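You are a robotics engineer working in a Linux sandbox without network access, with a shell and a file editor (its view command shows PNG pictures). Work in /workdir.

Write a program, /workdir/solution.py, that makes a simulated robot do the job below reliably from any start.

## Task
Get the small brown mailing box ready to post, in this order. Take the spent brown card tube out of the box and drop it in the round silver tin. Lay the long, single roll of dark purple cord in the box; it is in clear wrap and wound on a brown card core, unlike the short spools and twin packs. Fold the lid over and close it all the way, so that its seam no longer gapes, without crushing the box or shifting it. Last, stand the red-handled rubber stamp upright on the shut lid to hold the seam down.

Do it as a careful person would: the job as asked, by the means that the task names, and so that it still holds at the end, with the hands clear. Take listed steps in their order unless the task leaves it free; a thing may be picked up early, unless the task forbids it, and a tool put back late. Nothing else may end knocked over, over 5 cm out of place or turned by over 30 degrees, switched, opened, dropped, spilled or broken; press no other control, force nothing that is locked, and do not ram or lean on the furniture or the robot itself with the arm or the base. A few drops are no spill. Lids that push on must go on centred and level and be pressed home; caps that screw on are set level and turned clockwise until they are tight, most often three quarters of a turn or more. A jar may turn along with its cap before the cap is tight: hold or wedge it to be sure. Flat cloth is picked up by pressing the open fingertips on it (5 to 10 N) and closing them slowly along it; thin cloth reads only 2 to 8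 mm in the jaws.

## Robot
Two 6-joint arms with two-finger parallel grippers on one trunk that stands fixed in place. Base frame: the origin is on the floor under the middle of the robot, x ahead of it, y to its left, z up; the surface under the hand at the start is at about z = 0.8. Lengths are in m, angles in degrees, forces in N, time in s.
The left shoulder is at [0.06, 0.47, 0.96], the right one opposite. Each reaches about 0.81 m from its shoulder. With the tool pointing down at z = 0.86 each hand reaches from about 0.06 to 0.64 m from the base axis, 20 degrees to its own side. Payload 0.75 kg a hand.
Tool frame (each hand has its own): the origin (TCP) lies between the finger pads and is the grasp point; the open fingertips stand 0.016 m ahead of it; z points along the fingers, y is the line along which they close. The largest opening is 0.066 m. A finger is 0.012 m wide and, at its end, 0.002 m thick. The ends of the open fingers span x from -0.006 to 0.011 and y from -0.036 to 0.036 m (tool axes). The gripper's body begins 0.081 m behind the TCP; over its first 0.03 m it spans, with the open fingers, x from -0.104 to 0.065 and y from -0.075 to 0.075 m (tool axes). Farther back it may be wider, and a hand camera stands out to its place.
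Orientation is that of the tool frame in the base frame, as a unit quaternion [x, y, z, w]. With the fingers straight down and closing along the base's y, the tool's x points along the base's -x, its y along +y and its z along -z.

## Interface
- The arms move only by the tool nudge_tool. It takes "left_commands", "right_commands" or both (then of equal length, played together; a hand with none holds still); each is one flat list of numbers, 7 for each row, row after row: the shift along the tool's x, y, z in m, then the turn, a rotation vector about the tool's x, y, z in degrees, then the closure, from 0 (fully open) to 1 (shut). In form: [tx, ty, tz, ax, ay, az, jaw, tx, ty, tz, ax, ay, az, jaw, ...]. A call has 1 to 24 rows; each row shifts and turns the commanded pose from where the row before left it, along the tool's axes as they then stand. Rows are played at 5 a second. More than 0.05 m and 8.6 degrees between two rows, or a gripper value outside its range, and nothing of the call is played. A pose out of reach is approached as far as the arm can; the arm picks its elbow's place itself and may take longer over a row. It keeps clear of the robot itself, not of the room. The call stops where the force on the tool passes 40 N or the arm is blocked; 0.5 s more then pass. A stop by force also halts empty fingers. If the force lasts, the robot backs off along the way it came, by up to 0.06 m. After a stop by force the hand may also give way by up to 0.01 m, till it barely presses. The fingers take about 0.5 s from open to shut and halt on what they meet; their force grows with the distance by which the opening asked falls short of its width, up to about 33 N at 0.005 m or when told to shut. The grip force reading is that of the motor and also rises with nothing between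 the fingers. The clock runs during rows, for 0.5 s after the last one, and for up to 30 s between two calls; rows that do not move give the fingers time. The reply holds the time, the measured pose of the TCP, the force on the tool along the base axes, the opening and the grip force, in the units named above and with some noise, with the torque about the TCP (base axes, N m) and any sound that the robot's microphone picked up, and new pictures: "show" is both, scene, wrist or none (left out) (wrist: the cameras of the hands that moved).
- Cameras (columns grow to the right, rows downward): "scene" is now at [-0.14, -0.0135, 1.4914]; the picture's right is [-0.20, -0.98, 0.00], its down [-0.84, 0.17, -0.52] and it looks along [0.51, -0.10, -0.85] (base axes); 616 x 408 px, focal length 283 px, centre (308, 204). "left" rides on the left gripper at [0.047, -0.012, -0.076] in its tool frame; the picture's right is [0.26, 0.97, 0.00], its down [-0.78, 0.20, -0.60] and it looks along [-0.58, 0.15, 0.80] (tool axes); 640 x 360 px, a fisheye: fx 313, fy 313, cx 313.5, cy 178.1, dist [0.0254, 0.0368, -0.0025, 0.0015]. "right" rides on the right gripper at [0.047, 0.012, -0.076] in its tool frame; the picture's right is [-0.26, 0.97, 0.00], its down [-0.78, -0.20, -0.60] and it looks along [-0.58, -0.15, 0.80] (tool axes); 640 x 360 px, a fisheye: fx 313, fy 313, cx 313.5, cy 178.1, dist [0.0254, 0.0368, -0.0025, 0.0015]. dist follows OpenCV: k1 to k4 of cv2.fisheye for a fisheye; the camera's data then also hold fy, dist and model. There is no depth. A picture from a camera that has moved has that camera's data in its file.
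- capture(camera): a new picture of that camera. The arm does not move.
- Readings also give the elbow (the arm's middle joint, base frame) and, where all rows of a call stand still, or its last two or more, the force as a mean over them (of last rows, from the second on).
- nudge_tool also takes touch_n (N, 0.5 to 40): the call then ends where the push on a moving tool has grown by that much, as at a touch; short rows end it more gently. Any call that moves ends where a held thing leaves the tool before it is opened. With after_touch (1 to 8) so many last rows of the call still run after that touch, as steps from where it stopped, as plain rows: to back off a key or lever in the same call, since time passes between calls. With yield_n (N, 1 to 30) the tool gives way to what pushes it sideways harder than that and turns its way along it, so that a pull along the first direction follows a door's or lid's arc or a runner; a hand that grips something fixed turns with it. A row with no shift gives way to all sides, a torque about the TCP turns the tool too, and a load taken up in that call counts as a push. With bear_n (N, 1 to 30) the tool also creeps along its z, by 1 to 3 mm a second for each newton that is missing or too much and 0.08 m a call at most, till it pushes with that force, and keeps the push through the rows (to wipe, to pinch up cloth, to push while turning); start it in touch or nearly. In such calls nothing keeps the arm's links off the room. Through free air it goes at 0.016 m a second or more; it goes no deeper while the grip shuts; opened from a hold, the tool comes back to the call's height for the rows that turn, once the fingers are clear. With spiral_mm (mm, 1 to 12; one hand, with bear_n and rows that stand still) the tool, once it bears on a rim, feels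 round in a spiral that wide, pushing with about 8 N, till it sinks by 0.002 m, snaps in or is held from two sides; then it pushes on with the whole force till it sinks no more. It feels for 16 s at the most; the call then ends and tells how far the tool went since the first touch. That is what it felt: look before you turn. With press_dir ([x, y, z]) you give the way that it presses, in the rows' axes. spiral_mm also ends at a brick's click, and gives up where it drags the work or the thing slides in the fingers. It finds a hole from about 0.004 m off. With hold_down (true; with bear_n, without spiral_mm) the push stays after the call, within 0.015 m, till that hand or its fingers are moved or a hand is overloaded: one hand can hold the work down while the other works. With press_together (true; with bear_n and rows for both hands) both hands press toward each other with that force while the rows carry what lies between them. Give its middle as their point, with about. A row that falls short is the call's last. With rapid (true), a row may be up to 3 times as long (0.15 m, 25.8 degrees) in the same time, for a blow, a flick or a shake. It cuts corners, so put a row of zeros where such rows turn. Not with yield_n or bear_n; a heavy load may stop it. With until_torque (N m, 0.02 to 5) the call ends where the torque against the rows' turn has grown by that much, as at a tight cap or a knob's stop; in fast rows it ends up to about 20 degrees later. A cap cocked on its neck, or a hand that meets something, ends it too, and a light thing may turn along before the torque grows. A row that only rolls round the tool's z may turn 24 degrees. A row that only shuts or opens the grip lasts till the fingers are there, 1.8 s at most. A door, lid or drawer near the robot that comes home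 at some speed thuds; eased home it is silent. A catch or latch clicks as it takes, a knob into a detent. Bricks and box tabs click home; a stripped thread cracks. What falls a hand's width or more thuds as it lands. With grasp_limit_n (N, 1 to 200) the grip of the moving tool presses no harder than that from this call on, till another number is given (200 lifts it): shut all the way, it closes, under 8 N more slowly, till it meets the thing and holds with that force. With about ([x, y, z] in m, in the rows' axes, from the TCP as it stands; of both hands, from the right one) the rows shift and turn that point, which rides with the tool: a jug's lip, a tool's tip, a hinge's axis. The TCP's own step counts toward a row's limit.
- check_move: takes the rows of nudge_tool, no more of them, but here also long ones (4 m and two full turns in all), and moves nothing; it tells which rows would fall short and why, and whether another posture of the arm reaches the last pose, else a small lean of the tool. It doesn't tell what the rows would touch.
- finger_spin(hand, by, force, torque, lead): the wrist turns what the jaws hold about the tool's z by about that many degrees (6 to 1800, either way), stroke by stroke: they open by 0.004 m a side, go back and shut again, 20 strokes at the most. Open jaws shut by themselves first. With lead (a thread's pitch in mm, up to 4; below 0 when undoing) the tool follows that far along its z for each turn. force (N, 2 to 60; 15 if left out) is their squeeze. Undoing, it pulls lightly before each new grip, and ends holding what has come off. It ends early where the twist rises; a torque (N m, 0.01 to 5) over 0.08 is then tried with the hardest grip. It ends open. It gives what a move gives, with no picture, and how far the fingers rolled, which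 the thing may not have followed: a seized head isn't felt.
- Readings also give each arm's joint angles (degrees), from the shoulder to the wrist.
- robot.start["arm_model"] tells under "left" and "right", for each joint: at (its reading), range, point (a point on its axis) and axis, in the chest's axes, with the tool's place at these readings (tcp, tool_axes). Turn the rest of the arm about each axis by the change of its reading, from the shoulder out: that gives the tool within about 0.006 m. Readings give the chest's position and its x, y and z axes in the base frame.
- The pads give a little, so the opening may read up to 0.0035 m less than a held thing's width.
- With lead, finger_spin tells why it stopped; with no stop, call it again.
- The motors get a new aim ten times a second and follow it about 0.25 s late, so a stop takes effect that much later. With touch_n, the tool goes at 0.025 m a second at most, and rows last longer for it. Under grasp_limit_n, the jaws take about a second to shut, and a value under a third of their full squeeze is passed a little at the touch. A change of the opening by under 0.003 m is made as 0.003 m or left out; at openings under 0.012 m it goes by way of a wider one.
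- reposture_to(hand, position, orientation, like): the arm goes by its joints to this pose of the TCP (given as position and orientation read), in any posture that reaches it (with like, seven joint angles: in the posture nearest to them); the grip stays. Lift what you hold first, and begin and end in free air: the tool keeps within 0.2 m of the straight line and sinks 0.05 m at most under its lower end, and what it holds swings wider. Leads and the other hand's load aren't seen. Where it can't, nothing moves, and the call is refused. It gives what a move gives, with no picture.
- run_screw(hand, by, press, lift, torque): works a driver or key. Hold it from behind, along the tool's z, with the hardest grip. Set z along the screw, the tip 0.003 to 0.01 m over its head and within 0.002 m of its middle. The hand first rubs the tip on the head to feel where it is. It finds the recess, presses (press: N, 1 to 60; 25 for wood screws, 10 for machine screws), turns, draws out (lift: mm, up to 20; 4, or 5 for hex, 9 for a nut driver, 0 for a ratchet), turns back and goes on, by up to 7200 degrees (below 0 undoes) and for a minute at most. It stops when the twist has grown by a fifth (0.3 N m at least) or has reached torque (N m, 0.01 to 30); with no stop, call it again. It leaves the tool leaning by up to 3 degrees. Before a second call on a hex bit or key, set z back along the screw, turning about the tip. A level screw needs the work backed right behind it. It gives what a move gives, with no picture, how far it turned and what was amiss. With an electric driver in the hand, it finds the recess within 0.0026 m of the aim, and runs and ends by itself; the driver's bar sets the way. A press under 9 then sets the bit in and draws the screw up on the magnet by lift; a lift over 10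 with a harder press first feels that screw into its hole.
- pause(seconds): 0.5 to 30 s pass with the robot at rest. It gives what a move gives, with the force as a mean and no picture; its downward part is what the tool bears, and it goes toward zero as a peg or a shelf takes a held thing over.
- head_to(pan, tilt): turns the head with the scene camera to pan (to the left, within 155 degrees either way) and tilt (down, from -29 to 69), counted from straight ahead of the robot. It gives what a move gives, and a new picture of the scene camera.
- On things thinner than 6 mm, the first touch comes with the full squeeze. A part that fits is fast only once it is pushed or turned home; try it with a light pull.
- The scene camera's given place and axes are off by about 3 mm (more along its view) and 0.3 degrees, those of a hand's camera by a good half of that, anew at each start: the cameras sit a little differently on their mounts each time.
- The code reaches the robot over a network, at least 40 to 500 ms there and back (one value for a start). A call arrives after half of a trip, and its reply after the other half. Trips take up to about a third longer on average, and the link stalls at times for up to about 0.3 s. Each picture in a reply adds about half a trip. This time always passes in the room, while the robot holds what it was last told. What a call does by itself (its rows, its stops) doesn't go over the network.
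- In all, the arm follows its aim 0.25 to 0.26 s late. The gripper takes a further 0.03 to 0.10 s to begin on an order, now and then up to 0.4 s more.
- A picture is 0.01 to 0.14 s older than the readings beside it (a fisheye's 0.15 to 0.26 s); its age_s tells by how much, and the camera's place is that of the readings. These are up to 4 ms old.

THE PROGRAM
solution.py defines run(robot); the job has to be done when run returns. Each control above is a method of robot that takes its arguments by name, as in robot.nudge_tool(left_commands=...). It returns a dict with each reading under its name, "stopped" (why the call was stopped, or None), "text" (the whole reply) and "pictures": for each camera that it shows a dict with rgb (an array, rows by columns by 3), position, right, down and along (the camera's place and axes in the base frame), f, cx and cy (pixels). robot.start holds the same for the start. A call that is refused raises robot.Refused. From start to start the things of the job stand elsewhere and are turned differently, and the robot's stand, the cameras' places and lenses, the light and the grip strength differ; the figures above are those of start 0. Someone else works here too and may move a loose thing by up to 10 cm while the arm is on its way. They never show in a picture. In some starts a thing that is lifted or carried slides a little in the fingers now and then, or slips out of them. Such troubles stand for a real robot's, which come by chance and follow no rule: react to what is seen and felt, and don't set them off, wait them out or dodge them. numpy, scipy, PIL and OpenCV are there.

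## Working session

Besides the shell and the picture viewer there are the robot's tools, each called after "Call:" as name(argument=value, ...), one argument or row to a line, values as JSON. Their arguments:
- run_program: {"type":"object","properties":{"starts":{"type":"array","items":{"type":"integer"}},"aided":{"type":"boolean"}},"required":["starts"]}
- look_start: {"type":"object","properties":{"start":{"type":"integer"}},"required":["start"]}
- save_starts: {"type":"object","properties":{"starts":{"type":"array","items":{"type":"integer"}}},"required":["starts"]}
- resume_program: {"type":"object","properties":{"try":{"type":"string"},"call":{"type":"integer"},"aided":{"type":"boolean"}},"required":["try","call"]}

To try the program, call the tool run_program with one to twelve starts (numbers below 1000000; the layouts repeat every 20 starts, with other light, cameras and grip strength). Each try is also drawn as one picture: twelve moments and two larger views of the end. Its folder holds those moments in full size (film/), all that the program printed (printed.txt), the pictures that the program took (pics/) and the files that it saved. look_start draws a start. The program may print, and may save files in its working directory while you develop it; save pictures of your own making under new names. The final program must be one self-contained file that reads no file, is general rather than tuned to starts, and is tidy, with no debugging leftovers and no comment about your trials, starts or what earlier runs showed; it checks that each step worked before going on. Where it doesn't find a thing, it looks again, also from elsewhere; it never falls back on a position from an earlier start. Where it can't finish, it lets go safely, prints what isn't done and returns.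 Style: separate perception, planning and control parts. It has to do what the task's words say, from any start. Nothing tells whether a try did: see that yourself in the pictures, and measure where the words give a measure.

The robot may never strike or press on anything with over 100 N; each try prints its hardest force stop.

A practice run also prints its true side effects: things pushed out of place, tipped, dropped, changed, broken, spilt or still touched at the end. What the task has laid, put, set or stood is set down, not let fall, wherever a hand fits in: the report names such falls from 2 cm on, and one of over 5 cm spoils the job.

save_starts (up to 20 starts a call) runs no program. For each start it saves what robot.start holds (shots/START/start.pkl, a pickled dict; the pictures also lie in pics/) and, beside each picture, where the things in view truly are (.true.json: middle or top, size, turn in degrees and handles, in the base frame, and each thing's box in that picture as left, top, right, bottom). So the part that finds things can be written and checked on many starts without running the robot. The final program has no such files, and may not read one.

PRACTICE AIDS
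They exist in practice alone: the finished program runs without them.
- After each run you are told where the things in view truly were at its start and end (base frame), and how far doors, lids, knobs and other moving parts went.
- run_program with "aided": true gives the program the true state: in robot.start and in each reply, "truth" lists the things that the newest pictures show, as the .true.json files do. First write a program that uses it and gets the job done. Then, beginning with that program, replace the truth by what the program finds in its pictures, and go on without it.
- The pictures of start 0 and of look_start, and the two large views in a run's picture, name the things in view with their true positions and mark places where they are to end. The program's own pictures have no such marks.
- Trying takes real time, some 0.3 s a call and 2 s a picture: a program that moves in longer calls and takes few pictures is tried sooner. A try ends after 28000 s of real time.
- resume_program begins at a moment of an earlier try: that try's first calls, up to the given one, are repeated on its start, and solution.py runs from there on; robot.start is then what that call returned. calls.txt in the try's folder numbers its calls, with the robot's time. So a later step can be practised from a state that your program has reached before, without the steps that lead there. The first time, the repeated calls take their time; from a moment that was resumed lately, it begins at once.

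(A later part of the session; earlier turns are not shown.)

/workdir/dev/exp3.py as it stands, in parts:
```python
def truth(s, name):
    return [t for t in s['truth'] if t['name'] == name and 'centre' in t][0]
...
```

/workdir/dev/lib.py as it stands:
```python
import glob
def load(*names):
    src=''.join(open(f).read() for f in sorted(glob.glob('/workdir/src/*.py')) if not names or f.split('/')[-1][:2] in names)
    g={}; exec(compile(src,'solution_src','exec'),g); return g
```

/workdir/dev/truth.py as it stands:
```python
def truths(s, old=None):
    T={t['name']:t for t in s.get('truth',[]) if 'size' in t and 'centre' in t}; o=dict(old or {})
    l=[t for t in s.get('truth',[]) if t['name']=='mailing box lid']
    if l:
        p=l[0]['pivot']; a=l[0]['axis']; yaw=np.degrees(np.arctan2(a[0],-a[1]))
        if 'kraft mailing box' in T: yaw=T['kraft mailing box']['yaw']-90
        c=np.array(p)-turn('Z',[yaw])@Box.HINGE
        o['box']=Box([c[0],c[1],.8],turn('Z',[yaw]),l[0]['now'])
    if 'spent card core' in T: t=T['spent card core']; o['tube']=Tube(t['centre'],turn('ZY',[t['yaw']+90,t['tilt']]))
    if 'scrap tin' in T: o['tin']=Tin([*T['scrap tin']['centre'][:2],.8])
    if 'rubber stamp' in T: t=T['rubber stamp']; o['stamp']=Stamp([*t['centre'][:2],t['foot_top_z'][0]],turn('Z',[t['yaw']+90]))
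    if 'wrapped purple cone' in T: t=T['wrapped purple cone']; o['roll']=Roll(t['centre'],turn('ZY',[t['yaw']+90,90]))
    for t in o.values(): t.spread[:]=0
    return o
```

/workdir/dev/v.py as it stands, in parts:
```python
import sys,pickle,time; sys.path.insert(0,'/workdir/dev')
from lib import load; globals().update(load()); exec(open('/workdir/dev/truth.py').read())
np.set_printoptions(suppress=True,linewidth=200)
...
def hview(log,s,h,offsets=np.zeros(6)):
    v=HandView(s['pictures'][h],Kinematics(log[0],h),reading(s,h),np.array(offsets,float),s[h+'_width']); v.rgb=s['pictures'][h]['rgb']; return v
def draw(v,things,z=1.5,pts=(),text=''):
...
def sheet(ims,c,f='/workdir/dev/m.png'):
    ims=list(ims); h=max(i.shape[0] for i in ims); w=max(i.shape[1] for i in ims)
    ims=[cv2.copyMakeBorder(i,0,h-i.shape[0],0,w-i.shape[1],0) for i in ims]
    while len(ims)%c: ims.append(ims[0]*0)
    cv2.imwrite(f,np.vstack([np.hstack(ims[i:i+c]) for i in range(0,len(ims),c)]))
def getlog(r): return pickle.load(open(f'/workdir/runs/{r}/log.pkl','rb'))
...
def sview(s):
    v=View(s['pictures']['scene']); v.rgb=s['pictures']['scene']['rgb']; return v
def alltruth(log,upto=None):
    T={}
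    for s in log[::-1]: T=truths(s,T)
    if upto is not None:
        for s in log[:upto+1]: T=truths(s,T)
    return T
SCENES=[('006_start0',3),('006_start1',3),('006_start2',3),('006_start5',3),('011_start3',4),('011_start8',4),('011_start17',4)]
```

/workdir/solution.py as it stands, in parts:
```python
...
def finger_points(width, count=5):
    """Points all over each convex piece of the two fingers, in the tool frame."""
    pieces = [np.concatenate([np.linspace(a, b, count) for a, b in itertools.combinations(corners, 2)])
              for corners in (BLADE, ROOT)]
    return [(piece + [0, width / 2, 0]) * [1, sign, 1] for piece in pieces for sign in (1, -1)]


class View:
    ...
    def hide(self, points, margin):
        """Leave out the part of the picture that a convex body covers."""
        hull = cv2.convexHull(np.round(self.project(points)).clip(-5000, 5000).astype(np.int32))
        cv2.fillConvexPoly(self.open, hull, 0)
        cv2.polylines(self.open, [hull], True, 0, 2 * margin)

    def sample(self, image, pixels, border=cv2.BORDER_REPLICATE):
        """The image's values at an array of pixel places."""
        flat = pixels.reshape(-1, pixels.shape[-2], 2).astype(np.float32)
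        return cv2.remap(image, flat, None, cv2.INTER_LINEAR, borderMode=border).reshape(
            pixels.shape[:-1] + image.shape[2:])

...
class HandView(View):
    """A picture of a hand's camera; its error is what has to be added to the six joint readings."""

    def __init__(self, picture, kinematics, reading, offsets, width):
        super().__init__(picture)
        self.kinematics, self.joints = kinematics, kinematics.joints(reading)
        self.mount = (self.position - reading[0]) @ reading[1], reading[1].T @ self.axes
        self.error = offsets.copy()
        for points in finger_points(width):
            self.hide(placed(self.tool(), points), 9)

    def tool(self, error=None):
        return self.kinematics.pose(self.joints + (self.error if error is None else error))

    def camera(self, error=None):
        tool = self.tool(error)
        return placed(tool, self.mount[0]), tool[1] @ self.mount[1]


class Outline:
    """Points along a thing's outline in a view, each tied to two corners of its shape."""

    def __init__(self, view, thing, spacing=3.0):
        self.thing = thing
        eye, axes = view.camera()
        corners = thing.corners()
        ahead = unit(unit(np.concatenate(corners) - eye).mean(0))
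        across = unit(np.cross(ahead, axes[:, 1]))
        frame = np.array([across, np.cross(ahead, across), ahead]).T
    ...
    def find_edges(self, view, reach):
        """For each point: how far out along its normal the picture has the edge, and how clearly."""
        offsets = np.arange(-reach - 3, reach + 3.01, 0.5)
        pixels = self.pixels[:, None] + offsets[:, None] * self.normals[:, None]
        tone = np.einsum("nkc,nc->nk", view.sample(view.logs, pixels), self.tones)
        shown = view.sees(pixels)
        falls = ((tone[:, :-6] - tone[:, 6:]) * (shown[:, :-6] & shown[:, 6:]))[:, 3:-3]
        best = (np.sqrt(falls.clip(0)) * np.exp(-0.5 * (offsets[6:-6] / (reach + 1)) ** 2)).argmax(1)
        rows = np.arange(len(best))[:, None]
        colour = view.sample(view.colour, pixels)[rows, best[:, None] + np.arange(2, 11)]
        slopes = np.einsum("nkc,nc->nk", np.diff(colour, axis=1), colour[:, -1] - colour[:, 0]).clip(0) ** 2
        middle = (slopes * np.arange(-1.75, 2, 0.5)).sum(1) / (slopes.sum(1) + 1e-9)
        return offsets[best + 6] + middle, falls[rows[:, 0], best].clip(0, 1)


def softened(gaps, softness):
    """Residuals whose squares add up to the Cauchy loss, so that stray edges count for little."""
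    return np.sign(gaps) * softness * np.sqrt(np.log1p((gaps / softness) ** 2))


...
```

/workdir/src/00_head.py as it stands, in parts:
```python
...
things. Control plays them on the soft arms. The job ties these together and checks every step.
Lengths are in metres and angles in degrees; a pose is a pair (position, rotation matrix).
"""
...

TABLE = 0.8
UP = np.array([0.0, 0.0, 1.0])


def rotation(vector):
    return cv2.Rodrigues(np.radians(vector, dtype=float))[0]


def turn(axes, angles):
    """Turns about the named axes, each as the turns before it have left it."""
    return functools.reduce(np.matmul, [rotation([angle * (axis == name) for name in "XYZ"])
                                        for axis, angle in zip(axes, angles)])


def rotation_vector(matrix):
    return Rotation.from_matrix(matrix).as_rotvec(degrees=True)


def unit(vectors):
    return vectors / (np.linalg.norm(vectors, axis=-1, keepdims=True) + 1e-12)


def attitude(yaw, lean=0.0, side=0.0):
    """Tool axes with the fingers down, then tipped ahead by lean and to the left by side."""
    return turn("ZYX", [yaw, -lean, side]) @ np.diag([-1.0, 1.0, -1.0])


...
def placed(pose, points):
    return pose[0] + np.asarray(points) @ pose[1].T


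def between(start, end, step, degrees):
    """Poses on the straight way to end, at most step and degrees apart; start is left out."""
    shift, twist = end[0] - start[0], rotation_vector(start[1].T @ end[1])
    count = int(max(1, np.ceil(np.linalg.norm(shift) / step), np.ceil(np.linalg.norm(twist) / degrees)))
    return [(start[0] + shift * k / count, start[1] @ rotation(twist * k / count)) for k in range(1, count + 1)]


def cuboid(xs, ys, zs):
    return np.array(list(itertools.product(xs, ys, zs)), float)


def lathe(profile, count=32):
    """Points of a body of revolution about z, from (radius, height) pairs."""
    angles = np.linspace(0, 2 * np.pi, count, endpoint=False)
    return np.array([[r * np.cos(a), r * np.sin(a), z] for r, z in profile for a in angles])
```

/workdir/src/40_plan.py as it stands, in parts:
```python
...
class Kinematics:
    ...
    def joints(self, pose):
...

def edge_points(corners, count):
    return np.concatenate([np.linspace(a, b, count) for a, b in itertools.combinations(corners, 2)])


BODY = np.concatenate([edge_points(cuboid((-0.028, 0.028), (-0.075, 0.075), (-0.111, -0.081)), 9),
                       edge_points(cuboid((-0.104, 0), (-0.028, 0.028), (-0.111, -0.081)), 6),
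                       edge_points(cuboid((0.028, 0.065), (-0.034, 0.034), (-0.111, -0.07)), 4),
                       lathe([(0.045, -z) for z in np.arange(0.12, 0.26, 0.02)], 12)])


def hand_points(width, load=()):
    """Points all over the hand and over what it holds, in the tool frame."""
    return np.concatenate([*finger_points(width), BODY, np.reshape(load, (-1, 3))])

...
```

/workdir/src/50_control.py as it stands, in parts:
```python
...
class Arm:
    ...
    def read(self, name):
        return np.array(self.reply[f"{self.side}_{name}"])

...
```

```bash
cd /workdir; python3 - <<'E'
s=open('src/00_head.py').read()
s=s.replace('''def attitude(''','''def swing(start, end):
    """The least rotation that takes one direction to another."""
    axis = np.cross(start, end)
    return cv2.Rodrigues(unit(axis) * np.arctan2(np.linalg.norm(axis), start @ end))[0]


def degrees_between(axes, other):
    return np.linalg.norm(rotation_vector(axes.T @ other))


def attitude(''')
s=s.replace('''def between(start''','''def inverse(pose):
    return -pose[0] @ pose[1], pose[1].T


def chained(outer, inner):
    """The pose of what has the inner pose in the frame of the outer one."""
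    return placed(outer, inner[0]), outer[1] @ inner[1]


def between(start''')
s=s.replace('''def lathe(''','''def edge_points(corners, count):
    """Points on the lines between all pairs of corners."""
    return np.concatenate([np.linspace(a, b, count) for a, b in itertools.combinations(corners, 2)])


def grid(reach, step):
    """Offsets on a square grid, up to reach from its middle."""
    line = np.arange(-(reach // step), reach // step + 1) * step
    points = np.stack(np.meshgrid(line, line), -1).reshape(-1, 2)
    return points[np.linalg.norm(points, axis=1) <= reach + step / 2]


def lathe(''')
open('src/00_head.py','w').write(s)
E
cat > src/10_things.py <<'E'
# ======================================================================== the things

# A tone is a weighted sum of the logarithms of red, green and blue. It is higher inside a part
# than around it, by about 1 across a clear edge, whatever the exposure and the colour cast.
KRAFT = np.array([0.6, 0.0, -1.0]) / 0.3
DEEP_BROWN = np.array([0.75, 0.0, -1.0]) / 0.3
RED = np.array([1.0, -1.0, 0.0]) / 0.7
DARK = np.array([-1.0, -1.0, -1.0]) / 2.0
DARK_PURPLE = np.array([-0.75, -0.75, 0.55]) / 0.5
BLUE = np.array([0.0, -1.0, 1.0]) / 0.33
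MAGENTA = np.array([1.0, -2.0, 1.0]) / 0.33
STEEL = np.array([-1.0, 0.0, 0.85]) / 0.25
SHADE = np.array([-1.0, -1.0, -1.0]) / 0.7

# A convex part: its corner points, its tone, and the thing's other parts that hide its outline.
Part = namedtuple("Part", "points tone hidden_by")
# A cuboid between two opposite corners, which are given in the frame of its pose.
Block = namedtuple("Block", "pose low high")


def lying(height, yaws, spin=0.0, dip=0.0):
    """Stances with the thing's z level or dipping, one for each yaw."""
    return [(height, turn("ZYZ", [yaw, 90 + dip, spin])) for yaw in yaws]


class Thing:
    """A known shape. Its state is its position and a rotation vector that is added to its axes;
    spread tells how far off each of these numbers may be."""

    NAME, PARTS = "", ()
    STANCES = ()          # the ways in which it can rest: the height of its origin, and its axes
    STEP = 0.004          # the spacing of the places at which it is looked for
    HUES = ()             # tones that its first part must show against what lies around it
    CEILING = np.inf      # a rise of the tone beyond this makes no further edge

    def __init__(self, position=np.zeros(3), axes=np.eye(3)):
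        self.state, self.axes = np.r_[position, 0.0, 0.0, 0.0], axes
        self.spread = np.zeros(6)

    def at(self, position, axes):
        """A copy in another pose."""
        other = copy.deepcopy(self)
        other.state[:6], other.axes = np.r_[position, 0.0, 0.0, 0.0], axes
        return other

    def pose(self, state=None):
        state = self.state if state is None else state
        return state[:3].copy(), rotation(state[3:6]) @ self.axes

    def corners(self, state=None):
        pose = self.pose(state)
        return [placed(pose, part.points) for part in self.PARTS]

    def middle(self):
        corners = np.concatenate(self.corners())
        return (corners.min(0) + corners.max(0)) / 2

    def blocks(self):
        """Blocks that hold all of the thing's matter."""
        return [Block(self.pose(), part.points.min(0), part.points.max(0)) for part in self.PARTS]


class Box(Thing):
    """Its x runs from the hinge to the seam; the lid's angle is a seventh number of its state."""

    NAME, STEP = "mailing box", 0.008
    DEPTH, WIDTH, HEIGHT, FLOOR, WALL = 0.104, 0.14, 0.042, 0.004, 0.003
    HINGE = np.array([-DEPTH / 2, 0.0, HEIGHT + 0.001])
    PARTS = (Part(cuboid((-DEPTH / 2, DEPTH / 2), (-WIDTH / 2, WIDTH / 2), (0, HEIGHT)), KRAFT, (1, 2)),
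             Part(cuboid((0, 0.1075), (-WIDTH / 2, WIDTH / 2), (-0.001, 0.001)), KRAFT, (0, 2)),
             Part(cuboid((0.1055, 0.1075), (-0.059, 0.059), (-0.02, 0)), KRAFT, (0, 1)))
    STANCES = [(0.0, turn("Z", [yaw])) for yaw in range(-84, 85, 12)]

    def __init__(self, position=np.zeros(3), axes=np.eye(3), angle=110.0):
        super().__init__(position, axes)
        self.state, self.spread = np.r_[self.state, angle], np.zeros(7)

    @property
    def angle(self):
        return self.state[6]

    def opened(self, angle):
        return Box(*self.pose(), angle)

    def lid(self, state=None):
        """The lid's frame: at the hinge, x along the lid and z out of its top."""
        state = self.state if state is None else state
        return chained(self.pose(state), (self.HINGE, rotation([0, -state[6], 0])))

    def corners(self, state=None):
        frames = self.pose(state), self.lid(state), self.lid(state)
        return [placed(frame, part.points) for frame, part in zip(frames, self.PARTS)]

    def middle(self):
        return placed(self.pose(), UP * self.HEIGHT / 2)

    def inset(self, points):
        """How far inside the walls the points lie, seen from above."""
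        local = abs(placed(inverse(self.pose()), points))
        return np.minimum(self.DEPTH / 2 - local[..., 0], self.WIDTH / 2 - local[..., 1]) - self.WALL

    def blocks(self):
        x, y, z, wall = self.DEPTH / 2, self.WIDTH / 2, self.HEIGHT, self.WALL
        walls = [((-x, -y, 0), (wall - x, y, z)), ((x - wall, -y, 0), (x, y, z)),
                 ((-x, -y, 0), (x, wall - y, z)), ((-x, y - wall, 0), (x, y, z))]
        return ([Block(self.pose(), *ends) for ends in walls]
                + [Block(self.lid(), part.points.min(0), part.points.max(0)) for part in self.PARTS[1:]])


class Tin(Thing):
    NAME, RADIUS, HEIGHT, FLOOR = "tin", 0.036, 0.05, 0.004
    PARTS = (Part(lathe([(RADIUS - 0.001, HEIGHT)]), STEEL, ()),
             Part(lathe([(RADIUS, 0), (RADIUS, HEIGHT)]), SHADE, ()))
    STANCES = [(0.0, np.eye(3))]

    def inset(self, points):
        return self.RADIUS - 0.002 - np.linalg.norm(points[..., :2] - self.state[:2], axis=-1)

    def blocks(self):
        return [Block((self.state[:3], turn("Z", [angle])), (self.RADIUS - 0.002, -0.01, 0),
                      (self.RADIUS, 0.01, self.HEIGHT)) for angle in range(0, 360, 30)]


class Portable(Thing):
    """A thing that is round about its z where the fingers take it."""

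    OPENING = 0.066       # of the fingers as they come to it
    SQUEEZE = 0.0         # in newtons
    THICKNESS = (0, 0)    # the least and the most that the opening reads with it in the fingers
    SKEW = 7.0            # how far the fingers may have to turn it as they close

    def handle(self):
        """Where to take it, in its own frame."""
        return np.zeros(3)


class Tube(Portable):
    NAME, RADIUS, LENGTH = "card tube", 0.0115, 0.042
    PARTS = (Part(lathe([(RADIUS, -LENGTH / 2), (RADIUS, LENGTH / 2)]), DEEP_BROWN, ()),)
    STANCES = [(LENGTH / 2, np.eye(3))] + lying(RADIUS, range(0, 180, 20))
    OPENING, SQUEEZE, THICKNESS = 0.038, 6.0, (0.012, 0.03)

    @property
    def SKEW(self):
        return 7.0 + 18.0 * abs(self.pose()[1][2, 2])

    def handle(self):
        return UP * 0.012 * self.pose()[1][2, 2]


class Roll(Portable):
    NAME, RADIUS, LENGTH, CEILING = "roll of cord", 0.0152, 0.086, 1.2
    PARTS = (Part(lathe([(0.011, -LENGTH / 2), (RADIUS, -0.037), (RADIUS, 0.037), (0.011, LENGTH / 2)]),
                  DARK_PURPLE, ()),)
    HUES = (BLUE, MAGENTA)
    STANCES = lying(RADIUS, range(0, 180, 12))
    WRAP = np.array([0.018, 0.018, 0.054])
    SQUEEZE, THICKNESS = 12.0, (0.02, 0.052)

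    def blocks(self):
        return [Block(self.pose(), -self.WRAP, self.WRAP)]


class Stamp(Portable):
    NAME = "stamp"
    PARTS = (Part(lathe([(0.0065, 0.0395), (0.0136, 0.062), (0.0137, 0.065), (0.0101, 0.0764), (0.004, 0.078)]),
                  RED, (1,)),
             Part(lathe([(0.0087, 0.024), (0.0085, 0.03), (0.0065, 0.0395)]), RED, (0,)),
             Part(cuboid((-0.0145, 0.0145), (-0.03, 0.03), (0.002, 0.0235)), DARK, (0, 1)))
    HUES = (RED * 1.5,)
    STANCES = ([(0.0, turn("Z", [yaw])) for yaw in range(0, 180, 15)]
               + lying(0.0145, range(0, 360, 15)) + lying(0.032, range(0, 360, 15), 90, 12))
    SQUEEZE, THICKNESS = 20.0, (0.008, 0.033)

    def handle(self):
        return UP * 0.063


class Bench(dict):
    """The things, each under its class, as they were last seen."""

    # The top, which a fingertip may come close to, and the back of the bench with its stock.
    FIXTURES = [Block((np.zeros(3), np.eye(3)), (-1, -1, 0), (1, 1, TABLE - 0.008)),
                Block((np.zeros(3), np.eye(3)), (0.565, -1, TABLE + 0.06), (1, 1, TABLE + 0.22))]

    def others(self, *kinds):
        return [thing for kind, thing in self.items() if kind not in kinds]

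    def blocks(self, *left_out):
        return self.FIXTURES + [block for thing in self.others(*left_out) for block in thing.blocks()]

    def floor(self, points, kind):
        """The height at which a thing of that kind would come to rest under each point."""
        heights = np.full(np.shape(points)[:-1], TABLE)
        if issubclass(kind, Portable):
            if Box in self:
                top = Box.FLOOR if self[Box].angle > 30 else Box.HEIGHT + 0.002
                heights = np.where(self[Box].inset(points) > 0, TABLE + top, heights)
            if Tin in self:
                heights = np.where(self[Tin].inset(points) > 0, TABLE + Tin.FLOOR, heights)
        return heights


E
cat > src/20_see.py <<'E'
# ======================================================================== perception

BLADE = np.array([[x, y, z] for x, thick, z in ((-0.002, 0.002, 0.017), (0.007, 0.002, 0.017),
                                                (-0.012, 0.022, -0.06), (0.023, 0.022, -0.04)) for y in (0, thick)])
ROOT = cuboid((-0.006, 0.028), (0, 0.023), (-0.08, -0.046))


def finger_points(width):
    """Points all over each convex piece of the two fingers, in the tool frame."""
    return [(edge_points(corners, 5) + [0, width / 2, 0]) * [1, sign, 1]
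            for corners in (BLADE, ROOT) for sign in (1, -1)]


def screened(eye, points, blocks):
    """Whether one of the blocks stands between the eye and each point."""
    hidden = np.zeros(len(points), bool)
    for pose, low, high in blocks:
        start, rays = placed(inverse(pose), eye), (points - eye) @ pose[1] + 1e-12
        near, far = (low - start) / rays, (high - start) / rays
        enter, leave = np.minimum(near, far).max(1), np.maximum(near, far).min(1)
        hidden |= (0 < enter) & (enter < leave) & (enter < 0.98)
    return hidden


class View:
    """A picture, its camera, and the blocks that hide things in it.

    error (a rotation vector and a shift) has to be added to the camera's given pose; spread
    tells how far off each of its numbers may be.
    """

    def __init__(self, picture):
        self.colour = cv2.GaussianBlur(picture["rgb"].astype(np.float32), (0, 0), 0.7)
        self.logs = np.log(self.colour + 8)
        self.axes = Rotation.from_matrix(np.array([picture[k] for k in ("right", "down", "along")]).T).as_matrix()
        self.position = np.array(picture["position"], float)
        self.focal, self.centre = picture["f"], np.array([picture["cx"], picture["cy"]]) - 0.5
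        self.fisheye = picture.get("dist")
        self.error, self.spread, self.screens = np.zeros(6), np.zeros(6), []
        self.open = np.zeros(self.logs.shape[:2], np.uint8)
        self.open[3:-3, 3:-3] = 1

    def camera(self, error=None):
        error = self.error if error is None else error
        return self.position + error[3:], rotation(error[:3]) @ self.axes

    def project(self, points, error=None):
        position, axes = self.camera(error)
        local = (points - position) @ axes
        if self.fisheye is None:
            return self.centre + self.focal * local[..., :2] / np.maximum(local[..., 2:], 1e-3)
        radius = np.linalg.norm(local[..., :2], axis=-1, keepdims=True) + 1e-12
        angle = np.arctan2(radius, local[..., 2:])
        bend = 1 + sum(k * np.minimum(angle, 1.5) ** (2 * i + 2) for i, k in enumerate(self.fisheye))
        return self.centre + self.focal * angle * bend * local[..., :2] / radius

    def hide(self, points, margin):
        """Leave out the part of the picture that a convex body covers."""
        hull = cv2.convexHull(np.round(self.project(points)).clip(-5000, 5000).astype(np.int32))
        cv2.fillConvexPoly(self.open, hull, 0)
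        cv2.polylines(self.open, [hull], True, 0, 2 * margin)

    @staticmethod
    def sample(image, pixels):
        """The image's values at an array of pixel places."""
        count = pixels.size // 2
        rows = np.resize(pixels.astype(np.float32), (count // 256 + 1, 256, 2))
        values = cv2.remap(image, rows, None, cv2.INTER_LINEAR, borderMode=cv2.BORDER_REPLICATE)
        return values.reshape(-1, *image.shape[2:])[:count].reshape(pixels.shape[:-1] + image.shape[2:])

    def sees(self, pixels):
        return self.sample(self.open, pixels) > 0


class HandView(View):
    """A picture of a hand's camera; its error is what has to be added to the six joint readings."""

    def __init__(self, picture, kinematics, reading, offsets, width):
        super().__init__(picture)
        self.picture, self.kinematics, self.joints = picture, kinematics, kinematics.joints(reading)
        self.mount = chained(inverse(reading), (self.position, self.axes))
        self.error = offsets.copy()
        for points in finger_points(width):
            self.hide(placed(self.tool(), points), 9)

    def tool(self, error=None):
        return self.kinematics.pose(self.joints + (self.error if error is None else error))

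    def camera(self, error=None):
        return chained(self.tool(error), self.mount)

    def from_tool(self):
        """The same picture, with the tool's frame in place of the base frame."""
        view = View(self.picture)
        (view.position, view.axes), view.open = self.mount, self.open
        return view


class Outline:
    """Points along a thing's outline in a view, each tied to two corners of its shape."""

    def __init__(self, view, thing, spacing=3.0):
        self.thing = thing
        eye, axes = view.camera()
        corners = thing.corners()
        ahead = unit(unit(np.concatenate(corners) - eye).mean(0))
        across = unit(np.cross(ahead, axes[:, 1]))
        frame = np.array([across, np.cross(ahead, across), ahead]).T

        def flatten(points):
            local = (points - eye) @ frame
            return (local[:, :2] / np.maximum(local[:, 2:], 1e-3) * view.focal).astype(np.float32)

        flats = [flatten(points) for points in corners]
        hulls = [cv2.convexHull(flat, returnPoints=False).ravel() for flat in flats]
        pieces, offset = [], 0
        for index, (part, points, hull) in enumerate(zip(thing.PARTS, corners, hulls)):
            a, b = hull, np.roll(hull, -1)
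            pixels = view.project(points).clip(-1000, 2000)
            ends = np.r_[0, np.cumsum(np.linalg.norm(pixels[b] - pixels[a], axis=1) + 1e-6)]
            count = int(ends[-1] / spacing) + 3
            places = (np.arange(count) + 0.5) * ends[-1] / count
            edge = np.searchsorted(ends, places) - 1
            a, b, along = a[edge], b[edge], (places - ends[edge]) / np.diff(ends)[edge]
            outward = unit(flats[index][b] - flats[index][a])[:, ::-1] * [1, -1]
            flat = flatten(points[a] + along[:, None] * (points[b] - points[a])) + 2 * outward
            shown = np.ones(count, bool)
            for other in part.hidden_by:
                ring = flats[other][hulls[other]]
                shown &= [cv2.pointPolygonTest(ring, point, False) < 0 for point in flat.tolist()]
            pieces.append((offset + a[shown], offset + b[shown], along[shown, None], np.full(shown.sum(), index)))
            offset += len(points)
        self.first, self.second, self.share, self.parts = map(np.concatenate, zip(*pieces))
        self.tones = np.array([part.tone for part in thing.PARTS], np.float32)[self.parts]
        points = self.points()
        self.pixels, self.clear = view.project(points), ~screened(eye, points, view.screens)
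        self.normals = unit(view.project(self.points(slide=0.01)) - self.pixels)[:, ::-1] * [1, -1]

    def points(self, state=None, slide=0.0):
        corners = np.concatenate(self.thing.corners(state))
        return corners[self.first] + (self.share + slide) * (corners[self.second] - corners[self.first])

    def scores(self, view, shifts, gap):
        """The mean fall of the tone across the outline, for each shift of it in the picture."""
        pixels = self.pixels + shifts[:, None]
        inner, outer = pixels - gap * self.normals, pixels + gap * self.normals
        falls = np.einsum("snc,nc->sn", view.sample(view.logs, inner) - view.sample(view.logs, outer), self.tones)
        return (np.clip(falls, -0.3, 1) * (view.sees(inner) & view.sees(outer) & self.clear)).mean(1)

    def find_edges(self, view, reach):
        """For each point: how far out along its normal the picture has the edge, and how clearly."""
        offsets = np.arange(-reach - 3, reach + 3.01, 0.5)
        pixels = self.pixels[:, None] + offsets[:, None] * self.normals[:, None]
        tone = np.einsum("nkc,nc->nk", view.sample(view.logs, pixels), self.tones)
        tone = np.minimum(tone, tone[:, -2:].mean(1, keepdims=True) + self.thing.CEILING)
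        shown = view.sees(pixels) & self.clear[:, None]
        falls = ((tone[:, :-6] - tone[:, 6:]) * (shown[:, :-6] & shown[:, 6:]))[:, 3:-3]
        best = (np.sqrt(falls.clip(0)) * np.exp(-0.5 * (offsets[6:-6] / (reach + 1)) ** 2)).argmax(1)
        rows = np.arange(len(best))[:, None]
        colour = view.sample(view.colour, pixels)[rows, best[:, None] + np.arange(2, 11)]
        slopes = np.einsum("nkc,nc->nk", np.diff(colour, axis=1), colour[:, -1] - colour[:, 0]).clip(0) ** 2
        middle = (slopes * np.arange(-1.75, 2, 0.5)).sum(1) / (slopes.sum(1) + 1e-9)
        return offsets[best + 6] + middle, falls[rows[:, 0], best].clip(0, 1)


def softened(gaps, softness):
    """Residuals whose squares add up to the Cauchy loss, so that stray edges count for little."""
    return np.sign(gaps) * softness * np.sqrt(np.log1p((gaps / softness) ** 2))


class Fit:
    """Moves a thing and a view's camera, each within its spread, till outline and picture agree."""

    def __init__(self, view, thing):
        self.view, self.thing = view, thing
        self.priors = np.r_[view.error, thing.state]

    def adjust(self, outline, targets, weights, softness):
        spreads = np.r_[self.view.spread, self.thing.spread]
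        free = spreads > 0

        def unpack(numbers):
            values = self.priors.copy()
            values[free] += numbers * spreads[free]
            return values[:6], values[6:]

        def misfit(numbers):
            error, state = unpack(numbers)
            gaps = ((self.view.project(outline.points(state), error) - targets) * outline.normals).sum(1)
            return np.r_[weights * softened(gaps, softness), numbers]

        now = (np.r_[self.view.error, self.thing.state] - self.priors)[free] / spreads[free]
        self.view.error, self.thing.state = unpack(least_squares(misfit, now, max_nfev=12).x)

    def slide(self, reach):
        """Slide the whole outline by up to reach pixels to where the picture shows it best."""
        outline = Outline(self.view, self.thing, 6.0)
        step = max(1.0, reach / 12)
        shifts = grid(reach, step)
        targets = outline.pixels + shifts[outline.scores(self.view, shifts, 1 + step).argmax()]
        self.adjust(outline, targets, 0.3 * self.view.sees(targets), 10.0)

    def refine(self, reaches=(8, 5, 3, 2)):
        """Pull the outline to the edges within each reach in turn; returns its support."""
        for reach in reaches:
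            outline = Outline(self.view, self.thing)
            offsets, clearness = outline.find_edges(self.view, reach)
            weights = 2.5 * clearness * (clearness > 0.15) / np.sqrt(max(clearness.sum(), 20) / 20)
            self.adjust(outline, outline.pixels + offsets[:, None] * outline.normals, weights, reach / 4)
        return support(self.view, self.thing)


def support(view, thing, needed=0.35):
    """The share of the visible outline that has an edge; at least the needed share counts as visible."""
    outline = Outline(view, thing)
    shown = view.sees(outline.pixels) & outline.clear
    slack = np.clip(0.0008 * view.focal / np.linalg.norm(thing.middle() - view.camera()[0]), 1.5, 3)
    offsets, clearness = outline.find_edges(view, int(slack) + 1)
    return ((clearness > 0.25) & (abs(offsets) < slack) & shown).sum() / max(shown.sum(), needed * len(shown))


E
cat > src/30_find.py <<'E'
def likeness(view, thing):
    """How well, from 0 to 1, the thing's hues stand out where its first part should be."""
    if not thing.HUES:
        return 1.0
    outline = Outline(view, thing, 2.0)
    ring = outline.pixels[outline.parts == 0]
    if not len(ring):
        return 0.0
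    middle = ring.mean(0)
    inner, outer = (np.concatenate([middle + (ring - middle) * share for share in shares])
                    for shares in ((0.2, 0.35, 0.5, 0.6, 0.7, 0.8), (1.5, 1.8, 2.2)))
    inner, outer = (view.sample(view.logs, pixels)[view.sees(pixels)] for pixels in (inner, outer))
    if min(len(inner), len(outer)) < 10:
        return 0.0
    around = np.median(outer[outer.sum(1) >= np.median(outer.sum(1))], axis=0)
    return float(np.clip(np.percentile(((inner - around) @ np.transpose(thing.HUES)).min(1), 80), 0, 1))


def likely_poses(view, thing, places, count):
    """The poses, on the places and in the thing's stances, in which its outline scores best."""
    eye, axes = view.camera()
    places = places[(unit(places - eye) @ axes[:, 2] > 0.5) & view.sees(view.project(places + 0.015 * UP))]
    size = 0.22 * (eye[2] - TABLE)
    cells = np.unique(np.round(places / [size, size, 0.01]), axis=0, return_inverse=True)[1].ravel()
    rated = []
    for group in (places[cells == cell] for cell in np.unique(cells)):
        middle = group.mean(0)
        step = thing.STEP * view.focal / np.linalg.norm(middle - eye)
        for height, axes in thing.STANCES:
            trial = thing.at(middle + height * UP, axes)
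            shifts = view.project(trial.middle() + group - middle) - view.project(trial.middle())
            scores = Outline(view, trial, 2 * step).scores(view, shifts, 0.7 + 0.8 * step)
            rated.append((scores.max(), trial.at(group[scores.argmax()] + height * UP, axes)))
    best = []
    for _, trial in sorted(rated, key=lambda rating: -rating[0]):
        if all(np.linalg.norm(trial.middle() - other.middle()) > 0.015
               or abs(trial.axes[:, 2] @ other.axes[:, 2]) < 0.7 for other in best):
            best.append(trial)
            if len(best) == count:
                break
    return best


def find(view, bench, kind, centre, reach):
    """Search the view for a thing up to reach from centre; returns its rating and the thing."""
    thing = bench.get(kind) or kind()
    view.screens = [block for other in bench.others(kind) for block in other.blocks()]
    places = np.insert(grid(reach, kind.STEP) + centre[:2], 2, TABLE, axis=1)
    places = places[(WORK_AREA[0] < places[:, :2]).all(1) & (places[:, :2] < WORK_AREA[1]).all(1)]
    places[:, 2] = bench.floor(places, kind)
    error, results = view.error, [(0.0, None, view.error)]
    for trial in likely_poses(view, thing, places, 5):
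        view.error = error
        trial.spread = np.array([0.01, 0.01, 0.0005, 0.5, 0.5, 15, 10])[:len(trial.state)]
        rating = Fit(view, trial).refine((8, 5, 3, 2) if view.fisheye else (3, 2, 2)) * likeness(view, trial)
        results.append((rating * min(1, support(view, trial, 0.8) + 0.4), trial, view.error))
    rating, thing, view.error = max(results, key=lambda result: result[0])
    return rating, thing


def align(view, bench, kind, reach, rolls=(0,)):
    """Find the hand's error from a thing that is taken to be in its place; returns the support.

    The thing may show up to reach pixels off, and the hand may be rolled by any of rolls.
    """
    view.screens = [block for other in bench.others(kind) for block in other.blocks()]
    error, results = view.error, []
    for roll in rolls:
        view.error, trial = error, copy.deepcopy(bench[kind])
        trial.spread = np.array([0.001, 0.001, 0, 0, 0, 2, 3])[:len(trial.state)]
        fit = Fit(view, trial)
        view.error = error + np.eye(6)[5] * roll
        fit.slide(reach)
        results.append((fit.refine((10, 8, 5, 3, 2)), trial, view.error))
    rating, thing, view.error = max(results, key=lambda result: result[0])
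    return rating, thing


def find_in_hand(view, load):
    """Fit the load, whose pose is in the tool frame, to a hand's view; returns the support and the load."""
    view, results = view.from_tool(), []
    for pitch in (0, -15, 15, -35, 35):
        trial = load.at(*chained((np.zeros(3), rotation([0, pitch, 0])), load.pose()))
        trial.spread = np.array([0.006, 0.002, 0.004, 2, 6, 4])
        fit = Fit(view, trial)
        fit.slide(30)
        rating = fit.refine((10, 8, 5, 3))
        results.append((rating - abs(pitch) / 300 - 5 * np.linalg.norm(trial.middle() - load.middle()), trial))
    return max(results, key=lambda result: result[0])


E
python3 - <<'E'
s=open('/workdir/src/00_head.py').read()
s=s.replace("TABLE = 0.8\n","TABLE = 0.8\nWORK_AREA = np.array([[0.17, -0.55], [0.6, 0.55]])\n"); open('/workdir/src/00_head.py','w').write(s)
s=open('/workdir/src/40_plan.py').read()
a=s.index('def edge_points'); b=s.index('BODY =')
open('/workdir/src/40_plan.py','w').write(s[:a]+s[b:])
s=open('/workdir/dev/truth.py').read()
s=s.replace("o['roll']=Roll(t['centre'],turn('ZY',[t['yaw']+90,90]))","A=turn('ZY',[t['yaw']+90,t['tilt']]); o['roll']=Roll(t['centre']-.0087*A[:,2]-.004*A[:,1],A)")
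open('/workdir/dev/truth.py','w').write(s)
E
cd dev; cat >> v.py <<'E'
KIND=dict(box=Box,tin=Tin,roll=Roll,stamp=Stamp,tube=Tube)
def benchof(T): return Bench({KIND[k]:t for k,t in T.items()})
E
cat > f3.py <<'E'
from v import *
for r,_ in SCENES:
    log=getlog(r); i=[k for k,s in enumerate(log) if s['call'][0]=='head_to'][0]; T=alltruth(log,i); v=sview(log[i]); B=Bench(); o=r
    for n in ('box','tin','stamp','roll','tube'):
        t0=time.time(); q,t=find(v,B,KIND[n],np.array([.38,0]),.6); 
        if n!='tube': B[KIND[n]]=t
        o+=' | %s %.2f (%d,%d) %.0fs'%(n,q,*((t.state-T[n].state)[:2]*1e3),time.time()-t0)
    print(o, B[Box].state[5:].round(1))
E
python3 f3.py
```

```text
006_start0 | box 0.90 (2,3) 1s | tin 0.89 (3,2) 0s | stamp 0.98 (2,2) 6s | roll 0.96 (0,2) 1s | tube 0.87 (173,159) 1s [  0.1 111.6]
006_start1 | box 0.89 (-6,3) 1s | tin 0.91 (-6,3) 0s | stamp 1.00 (-5,3) 6s | roll 0.91 (-7,1) 1s | tube 0.83 (-82,-554) 1s [ 12.1 110.6]
006_start2 | box 0.87 (-4,-5) 1s | tin 0.92 (0,-7) 0s | stamp 1.00 (0,-7) 6s | roll 1.00 (-4,-8) 1s | tube 0.88 (-189,-264) 1s [  0.8 109.9]
006_start5 | box 1.00 (0,-2) 1s | tin 0.93 (0,-4) 0s | stamp 1.00 (1,-4) 6s | roll 1.00 (0,-5) 1s | tube 0.82 (37,-60) 1s [  1.3 110. ]
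011_start3 | box 0.86 (4,-3) 1s | tin 0.92 (6,-7) 0s | stamp 1.00 (5,-7) 6s | roll 0.95 (4,-4) 1s | tube 0.86 (177,150) 1s [  0.1 111.4]
011_start8 | box 0.94 (-11,3) 1s | tin 0.92 (-13,4) 0s | stamp 1.00 (-9,3) 5s | roll 0.95 (-13,0) 1s | tube 0.82 (-84,-550) 1s [  1.1 109.1]
011_start17 | box 1.00 (2,3) 1s | tin 0.92 (2,2) 0s | stamp 0.97 (2,2) 6s | roll 1.00 (2,3) 1s | tube 0.78 (-73,-555) 1s [  0.2 111.1]
```

```bash
cd /workdir/dev; cat > f4.py <<'E'
from v import *
FAR=np.array([.5,.5,.7,1.5,1.5,1.5]); ims=[]
def crop(v,th,c,text,n=330):
    im=draw(v,th,1.2); c=v.project(c)*1.2; x=int(np.clip(c[0]-n/2,0,768-n)); y=int(np.clip(c[1]-n/2,0,432-n)); im=im[y:y+n,x:x+n].copy(); cv2.putText(im,text,(3,14),0,.5,(0,255,255),2); return im
for r in sys.argv[2:]:
    log=getlog(r); off={}; o=''
    for i,s in enumerate(log):
        for h in ('left','right'):
            if i==0 or h not in s['pictures'] or s[h+'_width']<.06: continue
            T=alltruth(log,i); B=benchof(T); v=hview(log,s,h,off.get(h,np.zeros(6)))
            if h not in off:
                v.spread=np.array([1.5,1.5,2,2,2,4.]); t0=time.time(); q,_=align(v,B,Box,36,(-8,-4,0,4,8)); off[h]=v.error.copy(); print(r,h,'calib %.2f %.1fs'%(q,time.time()-t0),v.error.round(1))
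            for n in sys.argv[1].split(','):
                t=T[n]; p=v.project(t.middle()); d=np.linalg.norm(t.middle()-v.camera()[0])
                if d>.3 or not v.sees(p[None])[0] or not(20<p[1]<340 and 60<p[0]<580): continue
                v.error=off[h].copy(); v.spread=FAR.copy(); qb=0
                if n=='tube': qb,_=align(v,B,Box,20); v.spread=FAR*.1
                t0=time.time(); q,u=find(v,B,KIND[n],t.state[:3]+[.02,.03,0],.12)
                if u is None: continue
                rel=placed(inverse(v.tool()),u.middle()); v0=hview(log,s,h,off[h]); 
                o+=' %d:%s %.2f (%d,%d,%d)'%(i,n,q,*((u.middle()-t.middle())*1e3)); ims.append(crop(v,[u],u.middle(),'%s %d %.2f b%.2f %.0fs'%(r[-6:],i,q,qb,time.time()-t0)))
    print(o)
sheet(ims[:30],6)
E
python3 f4.py tube 011_start3 011_start8 011_start17 006_start1 006_start5
```

```text
011_start3 left calib 0.93 0.9s [-0.4 -0.1 -0.4  1.5  1.3 -2. ]Traceback (most recent call last):
  File "/workdir/dev/f4.py", line 18, in <module>
    t0=time.time(); q,u=find(v,B,KIND[n],t.state[:3]+[.02,.03,0],.12)
                        ~~~~^^^^^^^^^^^^^^^^^^^^^^^^^^^^^^^^^^^^^^^^^
  File "solution_src", line 582, in find
ValueError: The truth value of an array with more than one element is ambiguous. Use a.any() or a.all()
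```

View /workdir/dev/m.png

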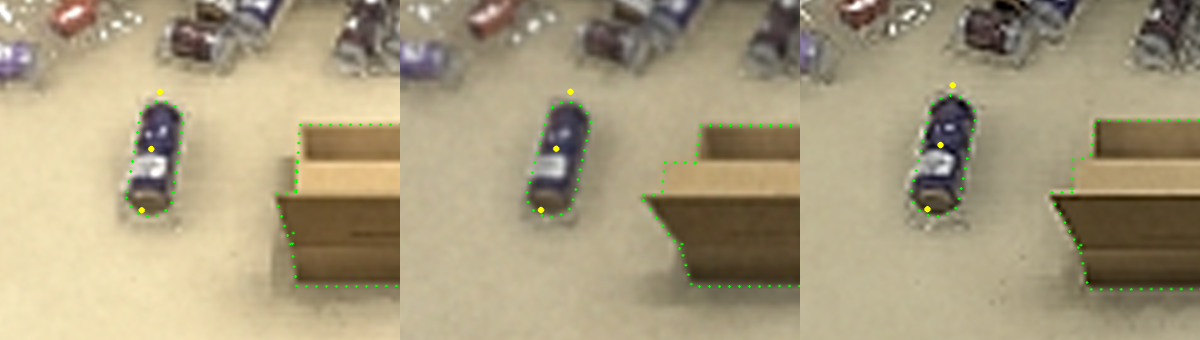

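```bash
cd /workdir; sed -i 's/(8, 5, 3, 2) if view.fisheye else (3, 2, 2)/(3, 2, 2) if view.fisheye is None else (8, 5, 3, 2)/' src/30_find.py; cd dev; python3 f4.py tube 011_start3 011_start8 011_start17 006_start1 006_start5
```

```text
011_start3 left calib 0.93 0.9s [-0.4 -0.1 -0.4  1.5  1.3 -2. ]
011_start3 right calib 0.97 0.7s [-0.  -0.1 -0.1 -0.6  0.6  1.4]
 5:tube 0.90 (0,0,0) 29:tube 0.90 (0,0,0) 31:tube 0.88 (0,0,0) 33:tube 0.94 (0,1,0)
011_start8 left calib 0.97 0.9s [ 0.3  0.2  0.1  1.1  1.3 -0.5]
011_start8 right calib 0.99 0.7s [ 0.4 -0.4  0.3 -1.1 -0.4  0.1]
 5:tube 0.90 (0,0,0) 29:tube 0.90 (0,0,0) 31:tube 0.94 (0,1,0)
011_start17 left calib 0.95 0.8s [ 0.3  0.1 -0.  -1.7 -0.1 -0.8]
011_start17 right calib 0.98 0.6s [-0.2 -0.4  0.5  1.  -1.1 -0.4]
 5:tube 0.87 (0,0,0) 29:tube 0.92 (0,0,0) 31:tube 0.87 (0,0,0) 33:tube 0.93 (0,2,0)
006_start1 right calib 0.99 0.6s [-0.2 -0.1 -0.   0.3 -0.1  0.1]
006_start1 left calib 0.92 0.7s [ 0.6 -1.   1.2 -0.5 -0.8  1.1]
 5:tube 0.96 (0,10,-9) 6:tube 0.90 (0,0,0) 7:tube 0.96 (0,0,0) 8:tube 0.91 (0,1,0) 9:tube 0.92 (0,0,0) 10:tube 0.91 (-2,3,0) 11:tube 0.92 (0,0,0) 12:tube 0.77 (2,0,0) 13:tube 0.92 (0,0,0) 26:tube 1.00 (28,-72,-9) 27:tube 0.93 (1,0,0) 28:tube 0.90 (1,1,0) 29:tube 0.90 (1,0,0) 30:tube 0.92 (0,0,0) 31:tube 0.78 (4,0,0) 32:tube 0.94 (0,0,0) 33:tube 0.84 (1,0,0) 34:tube 0.93 (1,0,0)
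006_start5 right calib 0.91 0.8s [ 1.2 -0.3  0.1 -2.6 -1.7 -3.5]
006_start5 left calib 0.93 0.8s [ 0.5 -0.8  1.  -0.1 -0.8  0.5]
 5:tube 0.92 (0,0,0) 6:tube 0.93 (0,1,0) 7:tube 0.93 (0,1,0) 8:tube 0.92 (0,0,0) 9:tube 0.92 (1,1,0) 10:tube 0.91 (2,0,0) 11:tube 0.92 (0,0,0) 12:tube 0.93 (0,1,0) 25:tube 0.92 (1,0,0) 26:tube 0.92 (1,0,0) 27:tube 0.92 (1,-1,0) 28:tube 0.91 (1,-1,0) 29:tube 0.90 (0,0,0) 30:tube 0.89 (2,0,0) 31:tube 0.92 (0,0,0) 32:tube 0.81 (2,0,0) 33:tube 0.92 (1,0,0)
```

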